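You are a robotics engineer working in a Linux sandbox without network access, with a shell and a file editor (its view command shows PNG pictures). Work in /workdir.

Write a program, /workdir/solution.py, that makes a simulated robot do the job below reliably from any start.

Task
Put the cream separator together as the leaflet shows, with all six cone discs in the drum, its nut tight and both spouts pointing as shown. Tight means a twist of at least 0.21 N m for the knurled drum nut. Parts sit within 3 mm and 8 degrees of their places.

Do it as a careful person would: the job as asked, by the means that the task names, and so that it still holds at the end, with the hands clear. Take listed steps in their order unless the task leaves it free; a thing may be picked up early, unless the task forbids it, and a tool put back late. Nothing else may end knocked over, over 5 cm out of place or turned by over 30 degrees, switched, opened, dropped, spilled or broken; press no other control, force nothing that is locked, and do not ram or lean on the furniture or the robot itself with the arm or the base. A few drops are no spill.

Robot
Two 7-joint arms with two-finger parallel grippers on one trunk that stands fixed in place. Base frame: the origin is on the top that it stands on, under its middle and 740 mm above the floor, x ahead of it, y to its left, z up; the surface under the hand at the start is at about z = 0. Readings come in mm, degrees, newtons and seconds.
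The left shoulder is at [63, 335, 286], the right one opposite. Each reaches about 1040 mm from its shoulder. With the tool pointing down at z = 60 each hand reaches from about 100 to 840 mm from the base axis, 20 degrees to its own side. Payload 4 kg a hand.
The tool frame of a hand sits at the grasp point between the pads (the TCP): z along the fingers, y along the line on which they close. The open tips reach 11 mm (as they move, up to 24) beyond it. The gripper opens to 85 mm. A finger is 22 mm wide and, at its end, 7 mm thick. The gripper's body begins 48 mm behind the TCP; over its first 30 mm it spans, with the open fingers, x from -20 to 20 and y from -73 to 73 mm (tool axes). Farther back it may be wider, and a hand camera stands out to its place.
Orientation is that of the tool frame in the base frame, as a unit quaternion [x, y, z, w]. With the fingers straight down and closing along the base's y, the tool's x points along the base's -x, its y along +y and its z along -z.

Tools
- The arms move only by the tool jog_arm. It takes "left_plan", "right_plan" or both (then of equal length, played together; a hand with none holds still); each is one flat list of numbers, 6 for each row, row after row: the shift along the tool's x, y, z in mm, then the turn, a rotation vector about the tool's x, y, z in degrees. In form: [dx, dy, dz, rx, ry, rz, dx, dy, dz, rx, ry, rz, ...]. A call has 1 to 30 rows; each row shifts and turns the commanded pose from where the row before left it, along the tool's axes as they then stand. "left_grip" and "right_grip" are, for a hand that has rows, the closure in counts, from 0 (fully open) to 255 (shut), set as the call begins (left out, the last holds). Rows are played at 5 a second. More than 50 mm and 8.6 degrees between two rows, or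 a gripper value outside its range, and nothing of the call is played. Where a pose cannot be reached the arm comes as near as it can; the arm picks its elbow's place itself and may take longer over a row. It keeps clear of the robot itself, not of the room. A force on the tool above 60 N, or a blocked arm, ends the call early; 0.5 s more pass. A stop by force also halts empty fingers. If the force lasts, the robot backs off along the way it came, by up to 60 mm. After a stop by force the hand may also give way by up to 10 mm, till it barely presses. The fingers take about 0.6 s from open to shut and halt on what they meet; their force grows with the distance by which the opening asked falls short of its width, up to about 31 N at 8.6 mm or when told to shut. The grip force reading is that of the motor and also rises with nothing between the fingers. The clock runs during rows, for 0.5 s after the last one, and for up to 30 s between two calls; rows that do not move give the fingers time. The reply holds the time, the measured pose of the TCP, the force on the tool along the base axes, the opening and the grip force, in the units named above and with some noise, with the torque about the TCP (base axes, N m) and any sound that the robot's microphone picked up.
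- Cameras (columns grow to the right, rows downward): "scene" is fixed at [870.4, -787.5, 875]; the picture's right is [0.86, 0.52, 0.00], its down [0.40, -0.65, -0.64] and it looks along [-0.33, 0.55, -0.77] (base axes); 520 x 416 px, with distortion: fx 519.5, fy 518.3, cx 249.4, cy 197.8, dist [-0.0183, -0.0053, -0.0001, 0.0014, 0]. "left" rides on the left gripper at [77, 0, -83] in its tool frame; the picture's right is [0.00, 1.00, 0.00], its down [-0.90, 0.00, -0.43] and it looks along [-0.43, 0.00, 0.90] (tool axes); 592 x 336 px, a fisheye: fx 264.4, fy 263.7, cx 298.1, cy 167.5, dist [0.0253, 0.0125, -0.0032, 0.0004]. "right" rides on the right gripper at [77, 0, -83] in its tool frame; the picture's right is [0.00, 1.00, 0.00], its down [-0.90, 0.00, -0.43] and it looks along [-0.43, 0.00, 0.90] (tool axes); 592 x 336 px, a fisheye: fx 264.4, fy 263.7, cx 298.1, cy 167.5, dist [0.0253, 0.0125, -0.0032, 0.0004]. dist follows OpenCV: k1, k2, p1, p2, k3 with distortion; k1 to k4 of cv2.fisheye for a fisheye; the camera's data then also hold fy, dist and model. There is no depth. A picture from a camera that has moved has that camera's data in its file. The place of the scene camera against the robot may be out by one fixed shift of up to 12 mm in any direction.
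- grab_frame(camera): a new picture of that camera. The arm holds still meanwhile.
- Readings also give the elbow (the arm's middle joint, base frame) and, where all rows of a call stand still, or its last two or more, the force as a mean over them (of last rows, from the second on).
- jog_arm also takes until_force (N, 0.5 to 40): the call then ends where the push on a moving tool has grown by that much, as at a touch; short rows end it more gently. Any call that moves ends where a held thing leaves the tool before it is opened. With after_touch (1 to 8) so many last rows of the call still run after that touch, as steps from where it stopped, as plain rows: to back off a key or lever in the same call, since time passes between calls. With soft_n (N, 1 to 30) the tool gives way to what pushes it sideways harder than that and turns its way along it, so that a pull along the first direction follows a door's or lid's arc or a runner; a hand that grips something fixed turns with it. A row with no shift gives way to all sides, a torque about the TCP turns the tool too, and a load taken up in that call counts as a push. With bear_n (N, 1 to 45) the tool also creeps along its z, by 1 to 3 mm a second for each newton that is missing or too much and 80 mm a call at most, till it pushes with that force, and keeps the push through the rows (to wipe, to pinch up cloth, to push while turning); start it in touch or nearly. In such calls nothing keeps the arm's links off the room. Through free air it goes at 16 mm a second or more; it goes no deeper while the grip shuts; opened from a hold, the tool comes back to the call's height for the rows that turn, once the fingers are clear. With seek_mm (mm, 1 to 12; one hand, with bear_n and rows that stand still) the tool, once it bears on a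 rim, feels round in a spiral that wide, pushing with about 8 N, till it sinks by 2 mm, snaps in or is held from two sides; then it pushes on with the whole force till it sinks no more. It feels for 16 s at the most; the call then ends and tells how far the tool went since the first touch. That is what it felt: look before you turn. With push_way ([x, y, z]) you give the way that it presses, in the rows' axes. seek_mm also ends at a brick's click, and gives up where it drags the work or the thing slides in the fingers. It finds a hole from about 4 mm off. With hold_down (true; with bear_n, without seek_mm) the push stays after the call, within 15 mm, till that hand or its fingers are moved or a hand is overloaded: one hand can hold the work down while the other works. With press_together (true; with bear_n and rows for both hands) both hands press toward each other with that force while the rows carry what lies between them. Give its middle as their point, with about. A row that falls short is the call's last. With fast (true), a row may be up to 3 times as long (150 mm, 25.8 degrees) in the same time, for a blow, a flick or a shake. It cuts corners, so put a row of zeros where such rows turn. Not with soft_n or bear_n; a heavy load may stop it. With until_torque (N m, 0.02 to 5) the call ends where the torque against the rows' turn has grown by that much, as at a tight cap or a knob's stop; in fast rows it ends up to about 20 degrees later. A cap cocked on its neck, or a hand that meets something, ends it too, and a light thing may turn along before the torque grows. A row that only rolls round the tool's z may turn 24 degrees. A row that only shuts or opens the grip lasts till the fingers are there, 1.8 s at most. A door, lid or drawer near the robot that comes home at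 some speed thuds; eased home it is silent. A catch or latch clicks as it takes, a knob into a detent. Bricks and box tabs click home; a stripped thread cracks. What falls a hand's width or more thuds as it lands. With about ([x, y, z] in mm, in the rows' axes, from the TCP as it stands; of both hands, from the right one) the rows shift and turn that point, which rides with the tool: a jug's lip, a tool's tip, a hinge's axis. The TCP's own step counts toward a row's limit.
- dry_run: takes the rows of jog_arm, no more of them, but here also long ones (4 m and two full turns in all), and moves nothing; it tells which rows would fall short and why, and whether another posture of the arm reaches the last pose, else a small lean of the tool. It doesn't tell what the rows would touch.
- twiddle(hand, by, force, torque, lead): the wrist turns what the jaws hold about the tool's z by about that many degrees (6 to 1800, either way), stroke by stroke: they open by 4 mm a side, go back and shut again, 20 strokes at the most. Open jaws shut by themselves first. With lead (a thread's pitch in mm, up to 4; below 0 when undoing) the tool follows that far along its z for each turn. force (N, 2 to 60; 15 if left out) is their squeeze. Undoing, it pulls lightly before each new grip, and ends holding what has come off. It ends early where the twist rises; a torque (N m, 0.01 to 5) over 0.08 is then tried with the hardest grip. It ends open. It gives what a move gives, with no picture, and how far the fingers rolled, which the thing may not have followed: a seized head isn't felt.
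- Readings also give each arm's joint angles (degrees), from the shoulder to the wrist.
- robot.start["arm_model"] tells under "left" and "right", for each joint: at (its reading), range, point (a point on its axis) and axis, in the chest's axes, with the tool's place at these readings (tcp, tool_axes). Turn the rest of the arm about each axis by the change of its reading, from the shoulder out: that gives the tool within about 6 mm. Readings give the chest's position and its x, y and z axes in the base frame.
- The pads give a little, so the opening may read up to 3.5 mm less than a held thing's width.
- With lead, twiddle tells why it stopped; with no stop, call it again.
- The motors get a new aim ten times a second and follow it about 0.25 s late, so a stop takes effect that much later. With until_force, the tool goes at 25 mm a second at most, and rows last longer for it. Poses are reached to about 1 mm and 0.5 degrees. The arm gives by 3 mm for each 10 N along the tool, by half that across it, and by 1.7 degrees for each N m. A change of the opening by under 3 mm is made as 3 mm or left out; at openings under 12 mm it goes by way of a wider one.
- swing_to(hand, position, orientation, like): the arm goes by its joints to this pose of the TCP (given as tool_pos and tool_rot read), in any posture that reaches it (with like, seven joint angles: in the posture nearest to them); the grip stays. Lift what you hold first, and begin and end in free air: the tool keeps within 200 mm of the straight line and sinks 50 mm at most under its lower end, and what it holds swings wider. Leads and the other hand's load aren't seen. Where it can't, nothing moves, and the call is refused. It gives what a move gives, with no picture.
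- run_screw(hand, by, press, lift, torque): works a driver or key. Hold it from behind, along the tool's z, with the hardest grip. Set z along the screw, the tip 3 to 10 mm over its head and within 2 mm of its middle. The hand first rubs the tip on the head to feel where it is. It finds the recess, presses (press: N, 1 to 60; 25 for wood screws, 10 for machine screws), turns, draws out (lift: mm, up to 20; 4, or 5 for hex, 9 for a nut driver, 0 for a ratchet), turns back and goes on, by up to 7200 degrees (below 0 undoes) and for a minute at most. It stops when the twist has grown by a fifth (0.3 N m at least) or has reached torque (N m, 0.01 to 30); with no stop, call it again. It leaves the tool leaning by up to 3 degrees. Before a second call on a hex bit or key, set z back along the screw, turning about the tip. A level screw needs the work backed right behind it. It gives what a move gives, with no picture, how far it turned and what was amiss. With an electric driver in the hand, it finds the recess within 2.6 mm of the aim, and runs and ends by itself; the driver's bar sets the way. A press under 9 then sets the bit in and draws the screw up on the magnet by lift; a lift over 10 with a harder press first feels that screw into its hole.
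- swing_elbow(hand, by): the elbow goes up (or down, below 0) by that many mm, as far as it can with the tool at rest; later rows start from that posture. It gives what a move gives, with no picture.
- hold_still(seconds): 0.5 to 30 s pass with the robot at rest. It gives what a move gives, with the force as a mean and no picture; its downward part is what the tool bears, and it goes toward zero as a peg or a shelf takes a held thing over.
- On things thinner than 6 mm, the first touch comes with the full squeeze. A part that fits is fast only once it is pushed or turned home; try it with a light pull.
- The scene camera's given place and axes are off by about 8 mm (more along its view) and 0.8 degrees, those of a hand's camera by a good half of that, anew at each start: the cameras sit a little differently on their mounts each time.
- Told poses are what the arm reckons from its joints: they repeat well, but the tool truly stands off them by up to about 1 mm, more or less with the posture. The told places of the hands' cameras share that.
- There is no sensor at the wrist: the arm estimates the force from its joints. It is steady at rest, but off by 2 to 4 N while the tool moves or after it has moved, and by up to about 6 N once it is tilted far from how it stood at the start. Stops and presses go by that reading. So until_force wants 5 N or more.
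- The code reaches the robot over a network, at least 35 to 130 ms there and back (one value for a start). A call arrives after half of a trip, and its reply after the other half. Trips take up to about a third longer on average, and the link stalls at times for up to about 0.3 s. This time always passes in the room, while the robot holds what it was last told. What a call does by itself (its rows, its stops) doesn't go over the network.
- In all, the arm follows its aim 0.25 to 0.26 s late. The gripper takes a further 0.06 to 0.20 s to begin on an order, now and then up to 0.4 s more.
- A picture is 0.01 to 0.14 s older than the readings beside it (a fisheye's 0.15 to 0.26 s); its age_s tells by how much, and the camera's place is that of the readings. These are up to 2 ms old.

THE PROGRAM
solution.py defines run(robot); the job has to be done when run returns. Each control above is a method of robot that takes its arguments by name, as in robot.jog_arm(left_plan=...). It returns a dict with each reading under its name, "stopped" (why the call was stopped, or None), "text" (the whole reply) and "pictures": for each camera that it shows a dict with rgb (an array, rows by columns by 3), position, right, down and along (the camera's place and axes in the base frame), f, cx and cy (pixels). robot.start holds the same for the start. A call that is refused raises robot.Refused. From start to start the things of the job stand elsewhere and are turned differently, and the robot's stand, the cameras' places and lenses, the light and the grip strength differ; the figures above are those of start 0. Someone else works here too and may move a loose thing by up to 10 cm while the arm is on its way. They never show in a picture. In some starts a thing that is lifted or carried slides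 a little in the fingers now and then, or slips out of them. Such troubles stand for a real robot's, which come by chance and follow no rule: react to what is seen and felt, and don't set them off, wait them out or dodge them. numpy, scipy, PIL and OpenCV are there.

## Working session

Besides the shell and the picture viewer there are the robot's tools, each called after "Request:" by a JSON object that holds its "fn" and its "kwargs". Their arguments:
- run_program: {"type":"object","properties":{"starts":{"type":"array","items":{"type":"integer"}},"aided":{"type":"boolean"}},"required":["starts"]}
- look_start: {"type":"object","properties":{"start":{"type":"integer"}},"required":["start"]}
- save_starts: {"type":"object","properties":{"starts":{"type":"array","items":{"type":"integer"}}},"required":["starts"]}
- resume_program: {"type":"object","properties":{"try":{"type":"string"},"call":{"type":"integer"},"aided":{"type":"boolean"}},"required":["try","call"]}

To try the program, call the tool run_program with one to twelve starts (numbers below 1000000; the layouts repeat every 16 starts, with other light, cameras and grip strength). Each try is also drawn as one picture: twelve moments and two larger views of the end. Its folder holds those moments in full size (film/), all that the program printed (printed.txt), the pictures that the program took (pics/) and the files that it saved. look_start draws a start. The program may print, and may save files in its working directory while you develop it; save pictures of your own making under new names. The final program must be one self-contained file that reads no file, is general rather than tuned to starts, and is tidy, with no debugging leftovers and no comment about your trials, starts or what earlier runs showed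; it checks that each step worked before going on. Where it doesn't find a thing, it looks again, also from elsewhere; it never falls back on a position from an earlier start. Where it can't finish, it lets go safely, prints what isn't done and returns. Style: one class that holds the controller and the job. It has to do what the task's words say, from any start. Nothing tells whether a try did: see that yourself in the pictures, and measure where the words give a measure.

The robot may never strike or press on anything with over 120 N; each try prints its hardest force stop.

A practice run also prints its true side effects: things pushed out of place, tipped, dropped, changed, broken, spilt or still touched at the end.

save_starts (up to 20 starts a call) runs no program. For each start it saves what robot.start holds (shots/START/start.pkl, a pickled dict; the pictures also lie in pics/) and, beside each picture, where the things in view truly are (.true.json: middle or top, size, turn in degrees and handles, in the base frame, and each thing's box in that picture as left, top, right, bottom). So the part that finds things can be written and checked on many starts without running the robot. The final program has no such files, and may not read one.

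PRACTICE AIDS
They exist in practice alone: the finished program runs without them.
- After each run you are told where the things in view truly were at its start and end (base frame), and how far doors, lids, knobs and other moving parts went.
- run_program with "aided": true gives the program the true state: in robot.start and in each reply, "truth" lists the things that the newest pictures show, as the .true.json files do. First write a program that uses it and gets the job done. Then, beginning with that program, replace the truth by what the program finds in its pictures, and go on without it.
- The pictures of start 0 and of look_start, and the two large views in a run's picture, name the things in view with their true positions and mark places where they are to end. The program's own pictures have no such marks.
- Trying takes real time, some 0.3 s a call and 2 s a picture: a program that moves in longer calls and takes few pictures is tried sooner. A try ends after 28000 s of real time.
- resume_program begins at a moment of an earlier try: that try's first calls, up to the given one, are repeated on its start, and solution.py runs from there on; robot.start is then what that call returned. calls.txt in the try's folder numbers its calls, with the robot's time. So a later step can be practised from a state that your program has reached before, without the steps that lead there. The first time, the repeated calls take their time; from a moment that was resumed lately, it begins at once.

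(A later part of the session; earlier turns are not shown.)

Request:
{"fn": "run_program", "kwargs": {"starts": [283,284,285,286,287,288,289,290,291,292,293,294]}}

```text
start 283: the program ran to its end; ended at 782 s after 401 calls; force stops 0; side effects: none; picture: runs/074_start283/film.png
truly, at the start (base frame, mm): separator stand middle [520.0, -75.0, 62.0], turned 90.0 degrees; crank middle [453.0, 138.0, 21.0], turned 93.0 degrees; drum bottom middle [545.0, -500.0, 42.0], turned 56.0 degrees; sealing ring middle [505.0, -320.0, 24.0], turned 90.0 degrees; cone disc middle [665.0, -405.0, 29.0], turned 90.0 degrees; cone disc middle [665.0, -320.0, 29.0], turned 90.0 degrees; cone disc middle [665.0, -235.0, 29.0], turned 90.0 degrees; cone disc middle [585.0, -405.0, 29.0], turned 90.0 degrees; cone disc middle [585.0, -320.0, 29.0], turned 90.0 degrees; cone disc middle [585.0, -235.0, 29.0], turned 90.0 degrees; drum hood middle [505.0, -235.0, 35.0], turned 90.0 degrees; skim milk spout middle [696.0, -83.0, 34.0], turned -133.0 degrees; cream spout middle [556.0, 177.0, 31.0], turned 143.0 degrees; float chamber middle [712.0, 273.0, 31.0], turned -62.0 degrees; float middle [429.0, -481.0, 14.0], turned 57.0 degrees; milk tank middle [509.0, 418.0, 48.0], turned 122.0 degrees
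truly, at the end (base frame, mm): separator stand middle [520.0, -75.0, 62.0], turned 90.0 degrees; crank middle [521.0, -2.0, 47.0], turned 90.0 degrees; skim milk spout middle [538.0, -99.0, 134.0], turned 90.0 degrees; cream spout middle [539.0, -74.0, 183.0], turned 89.0 degrees; float chamber middle [520.0, -87.0, 219.0], turned -107.0 degrees; milk tank middle [520.0, -86.0, 277.0], turned 53.0 degrees; tap rod middle [520.0, -86.0, 293.0], turned 104.0 degrees; separator leaflet middle [263.0, -387.0, 133.0], turned 88.0 degrees; left separator board middle [545.0, -320.0, 22.0], turned 90.0 degrees; right separator board middle [551.0, 233.0, 5.0], turned 93.0 degrees
Trying again: the drum bottom did not come up.
The separator is put together.

start 284: the program ran to its end; ended at 687 s after 370 calls; force stops 0; side effects: none; picture: runs/074_start284/film.png
truly, at the start (base frame, mm): separator stand middle [529.0, 26.0, 62.0], turned 86.0 degrees; crank middle [430.0, 251.0, 21.0], turned 90.0 degrees; drum bottom middle [574.0, -398.0, 42.0], turned -52.0 degrees; sealing ring middle [505.0, -220.0, 24.0], turned 90.0 degrees; cone disc middle [665.0, -305.0, 29.0], turned 90.0 degrees; cone disc middle [665.0, -220.0, 29.0], turned 90.0 degrees; cone disc middle [665.0, -135.0, 29.0], turned 90.0 degrees; cone disc middle [585.0, -305.0, 29.0], turned 90.0 degrees; cone disc middle [585.0, -220.0, 29.0], turned 90.0 degrees; cone disc middle [585.0, -135.0, 29.0], turned 90.0 degrees; drum hood middle [364.0, 94.0, 25.0], turned 24.0 degrees; skim milk spout middle [639.0, 279.0, 44.0], turned 40.0 degrees; cream spout middle [534.0, 285.0, 31.0], turned 140.0 degrees; float chamber middle [680.0, 491.0, 28.0], turned -143.0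 degrees; float middle [455.0, -382.0, 14.0], turned 14.0 degrees; milk tank middle [477.0, 480.0, 53.0], turned 8.0 degrees
truly, at the end (base frame, mm): separator stand middle [529.0, 26.0, 62.0], turned 86.0 degrees; crank middle [534.0, 98.0, 47.0], turned 86.0 degrees; skim milk spout middle [546.0, 0.0, 134.0], turned 86.0 degrees; cream spout middle [548.0, 27.0, 183.0], turned 86.0 degrees; float chamber middle [528.0, 15.0, 219.0], turned 168.0 degrees; milk tank middle [528.0, 14.0, 277.0], turned -61.0 degrees; tap rod middle [528.0, 14.0, 293.0], turned 115.0 degrees; right separator board middle [532.0, 342.0, 5.0], turned 90.0 degrees; separator leaflet middle [245.0, -240.0, 133.0], turned 98.0 degrees; left separator board middle [545.0, -220.0, 22.0], turned 90.0 degrees
Trying again: the tap was not quite in its place.
The separator is put together.

start 285: the program ran to its end; ended at 865 s after 409 calls; force stops 0; side effects: none; picture: runs/074_start285/film.png
truly, at the start (base frame, mm): separator stand middle [520.0, -175.0, 62.0], turned 90.0 degrees; crank middle [434.0, 34.0, 21.0], turned 92.0 degrees; drum bottom middle [512.0, -603.0, 42.0], turned -6.0 degrees; sealing ring middle [503.0, -447.0, 24.0], turned 96.0 degrees; cone disc middle [671.0, -515.0, 29.0], turned 96.0 degrees; cone disc middle [662.0, -430.0, 29.0], turned 96.0 degrees; cone disc middle [654.0, -346.0, 29.0], turned 96.0 degrees; cone disc middle [592.0, -523.0, 29.0], turned 96.0 degrees; cone disc middle [583.0, -439.0, 29.0], turned 96.0 degrees; cone disc middle [574.0, -354.0, 29.0], turned 96.0 degrees; drum hood middle [686.0, -139.0, 25.0], turned -30.0 degrees; skim milk spout middle [642.0, 68.0, 44.0], turned 42.0 degrees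; cream spout middle [537.0, 71.0, 31.0], turned 142.0 degrees; float chamber middle [683.0, 230.0, 31.0], turned 77.0 degrees; float middle [649.0, -255.0, 14.0], turned -116.0 degrees; milk tank middle [383.0, 280.0, 49.0], turned -129.0 degrees
truly, at the end (base frame, mm): separator stand middle [520.0, -175.0, 62.0], turned 90.0 degrees; crank middle [521.0, -102.0, 47.0], turned 89.0 degrees; skim milk spout middle [538.0, -199.0, 134.0], turned 89.0 degrees; cream spout middle [539.0, -172.0, 183.0], turned 90.0 degrees; float chamber middle [520.0, -186.0, 219.0], turned 10.0 degrees; milk tank middle [521.0, -187.0, 277.0], turned -157.0 degrees; tap rod middle [521.0, -187.0, 293.0], turned 124.0 degrees; left separator board middle [543.0, -443.0, 22.0], turned 96.0 degrees; separator leaflet middle [241.0, -479.0, 133.0], turned 91.0 degrees; right separator board middle [533.0, 126.0, 5.0], turned 92.0 degrees
Trying again: the skim milk spout needed another grip.
Trying again: the skim milk spout is no longer where it was.
Trying again: the milk tank left the fingers.
The separator is put together.

start 286: the program ran to its end; ended at 793 s after 396 calls; force stops 0; side effects: none; picture: runs/074_start286/film.png
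truly, at the start (base frame, mm): separator stand middle [518.0, -127.0, 62.0], turned 96.0 degrees; crank middle [435.0, 108.0, 21.0], turned 83.0 degrees; drum bottom middle [626.0, -534.0, 42.0], turned -5.0 degrees; sealing ring middle [502.0, -350.0, 24.0], turned 89.0 degrees; cone disc middle [661.0, -437.0, 29.0], turned 89.0 degrees; cone disc middle [662.0, -352.0, 29.0], turned 89.0 degrees; cone disc middle [663.0, -267.0, 29.0], turned 89.0 degrees; cone disc middle [581.0, -436.0, 29.0], turned 89.0 degrees; cone disc middle [582.0, -351.0, 29.0], turned 89.0 degrees; cone disc middle [583.0, -266.0, 29.0], turned 89.0 degrees; drum hood middle [655.0, -55.0, 25.0], turned 144.0 degrees; skim milk spout middle [646.0, 112.0, 44.0], turned 33.0 degrees; cream spout middle [543.0, 130.0, 31.0], turned 133.0 degrees; float chamber middle [627.0, 319.0, 31.0], turned -99.0 degrees; float middle [437.0, -549.0, 14.0], turned -179.0 degrees; milk tank middle [447.0, 362.0, 51.0], turned -58.0 degrees
truly, at the end (base frame, mm): separator stand middle [518.0, -127.0, 62.0], turned 96.0 degrees; crank middle [511.0, -54.0, 47.0], turned 96.0 degrees; skim milk spout middle [539.0, -150.0, 134.0], turned 96.0 degrees; cream spout middle [537.0, -123.0, 183.0], turned 95.0 degrees; float chamber middle [519.0, -137.0, 219.0], turned -102.0 degrees; milk tank middle [520.0, -137.0, 277.0], turned -78.0 degrees; tap rod middle [520.0, -137.0, 293.0], turned 99.0 degrees; separator leaflet middle [244.0, -384.0, 133.0], turned 88.0 degrees; left separator board middle [542.0, -350.0, 22.0], turned 89.0 degrees; right separator board middle [547.0, 186.0, 5.0], turned 83.0 degrees
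Trying again: the crank did not come up.
Trying again: the skim milk spout needed another grip.
The separator is put together.

start 287: the program ran to its end; ended at 691 s after 367 calls; force stops 0; side effects: none; picture: runs/074_start287/film.png
truly, at the start (base frame, mm): separator stand middle [530.0, -77.0, 62.0], turned 91.0 degrees; crank middle [442.0, 132.0, 21.0], turned 91.0 degrees; drum bottom middle [680.0, -448.0, 42.0], turned -178.0 degrees; sealing ring middle [509.0, -300.0, 24.0], turned 93.0 degrees; cone disc middle [673.0, -377.0, 29.0], turned 93.0 degrees; cone disc middle [669.0, -292.0, 29.0], turned 93.0 degrees; cone disc middle [665.0, -207.0, 29.0], turned 93.0 degrees; cone disc middle [593.0, -381.0, 29.0], turned 93.0 degrees; cone disc middle [589.0, -296.0, 29.0], turned 93.0 degrees; cone disc middle [585.0, -211.0, 29.0], turned 93.0 degrees; drum hood middle [505.0, -215.0, 35.0], turned 93.0 degrees; skim milk spout middle [650.0, 165.0, 44.0], turned 41.0 degrees; cream spout middle [545.0, 168.0, 31.0], turned 141.0 degrees; float chamber middle [650.0, 352.0, 31.0], turned 23.0 degrees; float middle [357.0, 18.0, 14.0], turned -101.0 degrees; milk tank middle [487.0, 412.0, 48.0], turned -103.0 degrees
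truly, at the end (base frame, mm): separator stand middle [530.0, -77.0, 62.0], turned 91.0 degrees; crank middle [529.0, -4.0, 47.0], turned 91.0 degrees; skim milk spout middle [550.0, -101.0, 134.0], turned 91.0 degrees; cream spout middle [549.0, -75.0, 183.0], turned 91.0 degrees; float chamber middle [530.0, -88.0, 219.0], turned -21.0 degrees; milk tank middle [531.0, -88.0, 277.0], turned -175.0 degrees; tap rod middle [531.0, -88.0, 293.0], turned 102.0 degrees; separator leaflet middle [256.0, -348.0, 133.0], turned 87.0 degrees; left separator board middle [549.0, -298.0, 22.0], turned 93.0 degrees; right separator board middle [541.0, 225.0, 5.0], turned 91.0 degrees
Trying again: the tap was not quite in its place.
The separator is put together.

start 288: the program ran to its end; ended at 684 s after 375 calls; force stops 0; side effects: none; picture: runs/074_start288/film.png
truly, at the start (base frame, mm): separator stand middle [526.0, -178.0, 62.0], turned 91.0 degrees; crank middle [452.0, 44.0, 21.0], turned 87.0 degrees; drum bottom middle [412.0, -549.0, 42.0], turned 146.0 degrees; sealing ring middle [500.0, -405.0, 24.0], turned 91.0 degrees; cone disc middle [661.0, -488.0, 29.0], turned 91.0 degrees; cone disc middle [660.0, -403.0, 29.0], turned 91.0 degrees; cone disc middle [660.0, -318.0, 29.0], turned 91.0 degrees; cone disc middle [581.0, -489.0, 29.0], turned 91.0 degrees; cone disc middle [580.0, -404.0, 29.0], turned 91.0 degrees; cone disc middle [580.0, -319.0, 29.0], turned 91.0 degrees; drum hood middle [676.0, -172.0, 25.0], turned 36.0 degrees; skim milk spout middle [662.0, 62.0, 44.0], turned 37.0 degrees; cream spout middle [558.0, 73.0, 31.0], turned 137.0 degrees; float chamber middle [665.0, 268.0, 31.0], turned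 156.0 degrees; float middle [494.0, -491.0, 24.0], turned 74.0 degrees; milk tank middle [460.0, 303.0, 51.0], turned -130.0 degrees
truly, at the end (base frame, mm): separator stand middle [526.0, -178.0, 62.0], turned 91.0 degrees; crank middle [526.0, -105.0, 47.0], turned 91.0 degrees; skim milk spout middle [545.0, -202.0, 134.0], turned 90.0 degrees; cream spout middle [546.0, -176.0, 183.0], turned 89.0 degrees; float chamber middle [526.0, -188.0, 219.0], turned 91.0 degrees; milk tank middle [526.0, -188.0, 277.0], turned 123.0 degrees; tap rod middle [526.0, -188.0, 293.0], turned 108.0 degrees; left separator board middle [540.0, -404.0, 22.0], turned 91.0 degrees; separator leaflet middle [245.0, -414.0, 133.0], turned 93.0 degrees; right separator board middle [558.0, 130.0, 5.0], turned 87.0 degrees
Trying again: the skim milk spout needed another grip.
The separator is put together.

start 289: the program ran to its end; ended at 838 s after 420 calls; force stops 0; side effects: none; picture: runs/074_start289/film.png
truly, at the start (base frame, mm): separator stand middle [550.0, -74.0, 62.0], turned 89.0 degrees; crank middle [422.0, 150.0, 21.0], turned 90.0 degrees; drum bottom middle [558.0, -480.0, 42.0], turned -127.0 degrees; sealing ring middle [523.0, -315.0, 24.0], turned 90.0 degrees; cone disc middle [683.0, -401.0, 29.0], turned 90.0 degrees; cone disc middle [683.0, -316.0, 29.0], turned 90.0 degrees; cone disc middle [684.0, -231.0, 29.0], turned 90.0 degrees; cone disc middle [603.0, -400.0, 29.0], turned 90.0 degrees; cone disc middle [603.0, -315.0, 29.0], turned 90.0 degrees; cone disc middle [604.0, -230.0, 29.0], turned 90.0 degrees; drum hood middle [696.0, -22.0, 25.0], turned 45.0 degrees; skim milk spout middle [631.0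, 178.0, 44.0], turned 40.0 degrees; cream spout middle [526.0, 184.0, 31.0], turned 140.0 degrees; float chamber middle [601.0, 351.0, 31.0], turned -105.0 degrees; float middle [415.0, -364.0, 24.0], turned -144.0 degrees; milk tank middle [367.0, 368.0, 50.0], turned 2.0 degrees
truly, at the end (base frame, mm): separator stand middle [550.0, -74.0, 62.0], turned 89.0 degrees; crank middle [552.0, -1.0, 47.0], turned 89.0 degrees; skim milk spout middle [569.0, -99.0, 134.0], turned 90.0 degrees; cream spout middle [569.0, -73.0, 183.0], turned 88.0 degrees; float chamber middle [550.0, -84.0, 219.0], turned -160.0 degrees; milk tank middle [550.0, -85.0, 277.0], turned -26.0 degrees; tap rod middle [550.0, -85.0, 293.0], turned 106.0 degrees; separator leaflet middle [238.0, -359.0, 133.0], turned 91.0 degrees; left separator board middle [563.0, -315.0, 22.0], turned 90.0 degrees; right separator board middle [524.0, 241.0, 5.0], turned 90.0 degrees
Trying again: the cream spout left the fingers.
Trying again: the tap was not quite in its place.
Trying again: the tap was not quite in its place.
Trying again: the tap was not quite in its place.
Trying again: the tap was not quite in its place.
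The separator is put together.

start 290: the program ran to its end; ended at 723 s after 387 calls; force stops 0; side effects: none; picture: runs/074_start290/film.png
truly, at the start (base frame, mm): separator stand middle [520.0, -175.0, 62.0], turned 90.0 degrees; crank middle [421.0, 56.0, 21.0], turned 80.0 degrees; drum bottom middle [496.0, -570.0, 44.0], turned -130.0 degrees; sealing ring middle [505.0, -420.0, 24.0], turned 90.0 degrees; cone disc middle [665.0, -505.0, 29.0], turned 90.0 degrees; cone disc middle [665.0, -420.0, 29.0], turned 90.0 degrees; cone disc middle [665.0, -335.0, 29.0], turned 90.0 degrees; cone disc middle [585.0, -505.0, 29.0], turned 90.0 degrees; cone disc middle [585.0, -420.0, 29.0], turned 90.0 degrees; cone disc middle [585.0, -335.0, 29.0], turned 90.0 degrees; drum hood middle [422.0, -446.0, 35.0], turned 23.0 degrees; skim milk spout middle [632.0, 48.0, 44.0], turned 30.0 degrees; cream spout middle [529.0, 72.0, 31.0], turned 130.0 degrees; float chamber middle [700.0, 283.0, 27.0], turned 91.0 degrees; float middle [588.0, -604.0, 14.0], turned 74.0 degrees; milk tank middle [483.0, 271.0, 53.0], turned 172.0 degrees
truly, at the end (base frame, mm): separator stand middle [520.0, -175.0, 62.0], turned 90.0 degrees; crank middle [521.0, -102.0, 47.0], turned 90.0 degrees; skim milk spout middle [538.0, -200.0, 134.0], turned 90.0 degrees; cream spout middle [539.0, -173.0, 183.0], turned 89.0 degrees; float chamber middle [520.0, -186.0, 219.0], turned 74.0 degrees; float middle [520.0, -186.0, 224.0], turned 122.0 degrees; milk tank middle [519.0, -186.0, 277.0], turned 172.0 degrees; tap rod middle [520.0, -185.0, 293.0], turned 108.0 degrees; separator leaflet middle [271.0, -413.0, 133.0], turned 89.0 degrees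; left separator board middle [544.0, -420.0, 22.0], turned 90.0 degrees; right separator board middle [537.0, 128.0, 5.0], turned 80.0 degrees
Trying again: the tap was not quite in its place.
The separator is put together.

start 291: the program ran to its end; ended at 814 s after 416 calls; force stops 0; side effects: none; picture: runs/074_start291/film.png
truly, at the start (base frame, mm): separator stand middle [510.0, -180.0, 62.0], turned 89.0 degrees; crank middle [442.0, 52.0, 21.0], turned 101.0 degrees; drum bottom middle [668.0, -244.0, 42.0], turned -31.0 degrees; sealing ring middle [520.0, -403.0, 24.0], turned 88.0 degrees; cone disc middle [677.0, -494.0, 29.0], turned 88.0 degrees; cone disc middle [680.0, -409.0, 29.0], turned 88.0 degrees; cone disc middle [683.0, -324.0, 29.0], turned 88.0 degrees; cone disc middle [597.0, -491.0, 29.0], turned 88.0 degrees; cone disc middle [600.0, -406.0, 29.0], turned 88.0 degrees; cone disc middle [603.0, -321.0, 29.0], turned 88.0 degrees; drum hood middle [523.0, -318.0, 35.0], turned 88.0 degrees; skim milk spout middle [643.0, 117.0, 44.0], turned 51.0 degrees; cream spout middle [538.0, 104.0, 31.0], turned 151.0 degrees; float chamber middle [607.0, 360.0, 27.0], turned 111.0 degrees; float middle [523.0, -599.0, 14.0], turned 124.0 degrees; milk tank middle [430.0, 218.0, 53.0], turned 101.0 degrees
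truly, at the end (base frame, mm): separator stand middle [510.0, -180.0, 62.0], turned 89.0 degrees; crank middle [512.0, -108.0, 47.0], turned 89.0 degrees; skim milk spout middle [528.0, -205.0, 134.0], turned 88.0 degrees; cream spout middle [530.0, -178.0, 183.0], turned 88.0 degrees; float chamber middle [510.0, -191.0, 219.0], turned 29.0 degrees; float middle [511.0, -192.0, 224.0], turned 172.0 degrees; milk tank middle [511.0, -192.0, 277.0], turned 70.0 degrees; tap rod middle [511.0, -192.0, 293.0], turned 93.0 degrees; left separator board middle [560.0, -404.0, 22.0], turned 88.0 degrees; separator leaflet middle [241.0, -424.0, 133.0], turned 91.0 degrees; right separator board middle [526.0, 160.0, 5.0], turned 101.0 degrees
Trying again: the crank left the fingers.
Trying again: the skim milk spout is no longer where it was.
Trying again: the skim milk spout needed another grip.
The separator is put together.

start 292: the program ran to its end; ended at 705 s after 374 calls; force stops 0; side effects: none; picture: runs/074_start292/film.png
truly, at the start (base frame, mm): separator stand middle [520.0, -75.0, 62.0], turned 90.0 degrees; crank middle [423.0, 149.0, 21.0], turned 88.0 degrees; drum bottom middle [471.0, -413.0, 52.0], turned 47.0 degrees; sealing ring middle [515.0, -321.0, 24.0], turned 90.0 degrees; cone disc middle [676.0, -406.0, 29.0], turned 90.0 degrees; cone disc middle [675.0, -321.0, 29.0], turned 90.0 degrees; cone disc middle [675.0, -236.0, 29.0], turned 90.0 degrees; cone disc middle [596.0, -406.0, 29.0], turned 90.0 degrees; cone disc middle [595.0, -321.0, 29.0], turned 90.0 degrees; cone disc middle [595.0, -236.0, 29.0], turned 90.0 degrees; drum hood middle [673.0, -75.0, 25.0], turned 31.0 degrees; skim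 milk spout middle [632.0, 171.0, 44.0], turned 38.0 degrees; cream spout middle [527.0, 180.0, 31.0], turned 138.0 degrees; float chamber middle [653.0, 369.0, 31.0], turned -144.0 degrees; float middle [410.0, -288.0, 24.0], turned 84.0 degrees; milk tank middle [446.0, 314.0, 53.0], turned 88.0 degrees
truly, at the end (base frame, mm): separator stand middle [520.0, -75.0, 62.0], turned 90.0 degrees; crank middle [520.0, -2.0, 47.0], turned 90.0 degrees; skim milk spout middle [539.0, -99.0, 134.0], turned 90.0 degrees; cream spout middle [538.0, -73.0, 183.0], turned 90.0 degrees; float chamber middle [520.0, -86.0, 219.0], turned 174.0 degrees; milk tank middle [519.0, -86.0, 277.0], turned 30.0 degrees; tap rod middle [520.0, -86.0, 293.0], turned 101.0 degrees; separator leaflet middle [248.0, -360.0, 133.0], turned 87.0 degrees; left separator board middle [555.0, -321.0, 22.0], turned 90.0 degrees; right separator board middle [527.0, 237.0, 5.0], turned 88.0 degrees
Trying again: the tap was not quite in its place.
The separator is put together.

start 293: the program ran to its end; ended at 123 s after 55 calls; force stops 0; side effects: none; picture: runs/074_start293/film.png
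truly, at the start (base frame, mm): separator stand middle [509.0, -79.0, 62.0], turned 93.0 degrees; crank middle [431.0, 137.0, 21.0], turned 92.0 degrees; drum bottom middle [401.0, -429.0, 52.0], turned 8.0 degrees; sealing ring middle [505.0, -320.0, 24.0], turned 90.0 degrees; cone disc middle [665.0, -405.0, 29.0], turned 90.0 degrees; cone disc middle [665.0, -320.0, 29.0], turned 90.0 degrees; cone disc middle [665.0, -235.0, 29.0], turned 90.0 degrees; cone disc middle [585.0, -405.0, 29.0], turned 90.0 degrees; cone disc middle [585.0, -320.0, 29.0], turned 90.0 degrees; cone disc middle [585.0, -235.0, 29.0], turned 90.0 degrees; drum hood middle [690.0, -108.0, 25.0], turned 127.0 degrees; skim milk spout middle [638.0, 173.0, 44.0], turned 42.0 degrees; cream spout middle [533.0, 175.0, 31.0], turned 142.0 degrees; float chamber middle [632.0, 433.0, 26.0], turned 9.0 degrees; float middle [498.0, -436.0, 24.0], turned 54.0 degrees; milk tank middle [491.0, 398.0, 51.0], turned 5.0 degrees
truly, at the end (base frame, mm): separator stand middle [509.0, -79.0, 62.0], turned 93.0 degrees; crank middle [431.0, 137.0, 21.0], turned 92.0 degrees; drum bottom middle [401.0, -429.0, 52.0], turned 8.0 degrees; sealing ring middle [505.0, -320.0, 24.0], turned 90.0 degrees; cone disc middle [665.0, -405.0, 29.0], turned 90.0 degrees; cone disc middle [665.0, -320.0, 29.0], turned 90.0 degrees; cone disc middle [665.0, -235.0, 29.0], turned 90.0 degrees; cone disc middle [585.0, -405.0, 29.0], turned 90.0 degrees; cone disc middle [585.0, -320.0, 29.0], turned 90.0 degrees; cone disc middle [585.0, -235.0, 29.0], turned 90.0 degrees; drum hood middle [690.0, -108.0, 25.0], turned 127.0 degrees; skim milk spout middle [638.0, 173.0, 44.0], turned 42.0 degrees; cream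 spout middle [533.0, 175.0, 31.0], turned 142.0 degrees; float chamber middle [632.0, 433.0, 26.0], turned 9.0 degrees; float middle [498.0, -436.0, 24.0], turned 54.0 degrees; milk tank middle [491.0, 398.0, 51.0], turned 5.0 degrees
Giving up: the leaflet is nowhere to be seen.
Not fitted: crank, drum bottom, sealing ring, cone disc, cone disc, cone disc, cone disc, cone disc, cone disc, drum hood, drum nut, skim milk spout, cream spout, float chamber, float, milk tank, tap.

start 294: the program ran to its end; ended at 716 s after 358 calls; force stops 0; side effects: none; picture: runs/074_start294/film.png
truly, at the start (base frame, mm): separator stand middle [523.0, -171.0, 62.0], turned 81.0 degrees; crank middle [425.0, 33.0, 21.0], turned 93.0 degrees; drum bottom middle [485.0, -522.0, 52.0], turned -19.0 degrees; sealing ring middle [508.0, -421.0, 24.0], turned 91.0 degrees; cone disc middle [670.0, -502.0, 29.0], turned 91.0 degrees; cone disc middle [668.0, -417.0, 29.0], turned 91.0 degrees; cone disc middle [666.0, -332.0, 29.0], turned 91.0 degrees; cone disc middle [590.0, -504.0, 29.0], turned 91.0 degrees; cone disc middle [588.0, -419.0, 29.0], turned 91.0 degrees; cone disc middle [586.0, -334.0, 29.0], turned 91.0 degrees; drum hood middle [562.0, -637.0, 25.0], turned 35.0 degrees; skim milk spout middle [632.0, 70.0, 44.0], turned 43.0 degrees; cream spout middle [527.0, 72.0, 31.0], turned 143.0 degrees; float chamber middle [647.0, 316.0, 27.0], turned 11.0 degrees; float middle [388.0, -141.0, 14.0], turned 142.0 degrees; milk tank middle [395.0, 271.0, 53.0], turned -56.0 degrees
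truly, at the end (base frame, mm): separator stand middle [523.0, -171.0, 62.0], turned 81.0 degrees; crank middle [535.0, -99.0, 47.0], turned 81.0 degrees; skim milk spout middle [537.0, -198.0, 134.0], turned 81.0 degrees; cream spout middle [542.0, -171.0, 183.0], turned 81.0 degrees; float chamber middle [522.0, -181.0, 219.0], turned -21.0 degrees; milk tank middle [522.0, -181.0, 277.0], turned -85.0 degrees; tap rod middle [522.0, -181.0, 293.0], turned 108.0 degrees; left separator board middle [548.0, -420.0, 22.0], turned 91.0 degrees; separator leaflet middle [243.0, -410.0, 133.0], turned 82.0 degrees; right separator board middle [523.0, 128.0, 5.0], turned 93.0 degrees
The separator is put together.
```

```bash
cd /workdir; ls runs/074_start293 runs/074_start293/pics | head -80; cat runs/074_start293/calls.txt | head -70
```

```text
runs/074_start293:
calls.txt
film
film.png
pics
printed.txt
solution.py

runs/074_start293/pics:
000_left.json
000_left.png
000_right.json
000_right.png
000_scene.json
000_scene.png
006_left.json
006_left.png
008_left.json
008_left.png
011_left.json
011_left.png
013_right.json
013_right.png
015_right.json
015_right.png
018_right.json
018_right.png
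020_right.json
020_right.png
023_right.json
023_right.png
025_right.json
025_right.png
028_right.json
028_right.png
033_left.json
033_left.png
036_left.json
036_left.png
038_left.json
038_left.png
041_left.json
041_left.png
043_left.json
043_left.png
045_left.json
045_left.png
048_right.json
048_right.png
050_right.json
050_right.png
052_right.json
052_right.png
055_right.json
055_right.png
058_right.json
058_right.png
061_right.json
061_right.png
063_right.json
063_right.png
066_left.json
066_left.png
068_left.json
068_left.png
1 9.5 s swing_to
2 16.9 s swing_to
3 19.9 s jog_arm
4 20.0 s grab_frame
5 21.7 s jog_arm
6 21.8 s grab_frame
7 23.4 s jog_arm
8 23.5 s grab_frame
9 25.4 s jog_arm
10 25.5 s grab_frame
11 27.1 s jog_arm
12 27.2 s grab_frame
13 29.0 s jog_arm
14 29.1 s grab_frame
15 30.9 s jog_arm
16 31.0 s grab_frame
17 38.1 s jog_arm
18 38.2 s grab_frame
19 42.0 s jog_arm
20 42.1 s grab_frame
21 46.0 s jog_arm
22 46.1 s grab_frame
23 50.9 s jog_arm
24 55.8 s jog_arm
25 57.9 s swing_elbow
26 58.0 s grab_frame
27 61.9 s jog_arm
28 62.0 s grab_frame
29 66.0 s jog_arm
30 66.1 s grab_frame
31 78.8 s jog_arm
32 79.0 s grab_frame
33 80.6 s jog_arm
34 80.7 s grab_frame
35 82.5 s jog_arm
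36 82.6 s grab_frame
37 84.6 s jog_arm
38 84.7 s grab_frame
39 86.4 s jog_arm
40 86.5 s grab_frame
41 88.1 s jog_arm
42 88.2 s grab_frame
43 90.0 s jog_arm
44 90.1 s grab_frame
45 98.9 s jog_arm
46 99.0 s grab_frame
47 104.2 s jog_arm
48 104.4 s grab_frame
49 106.2 s jog_arm
50 106.5 s grab_frame
51 109.8 s jog_arm
52 109.9 s grab_frame
53 115.2 s jog_arm
54 115.3 s grab_frame
55 122.9 s jog_arm
```

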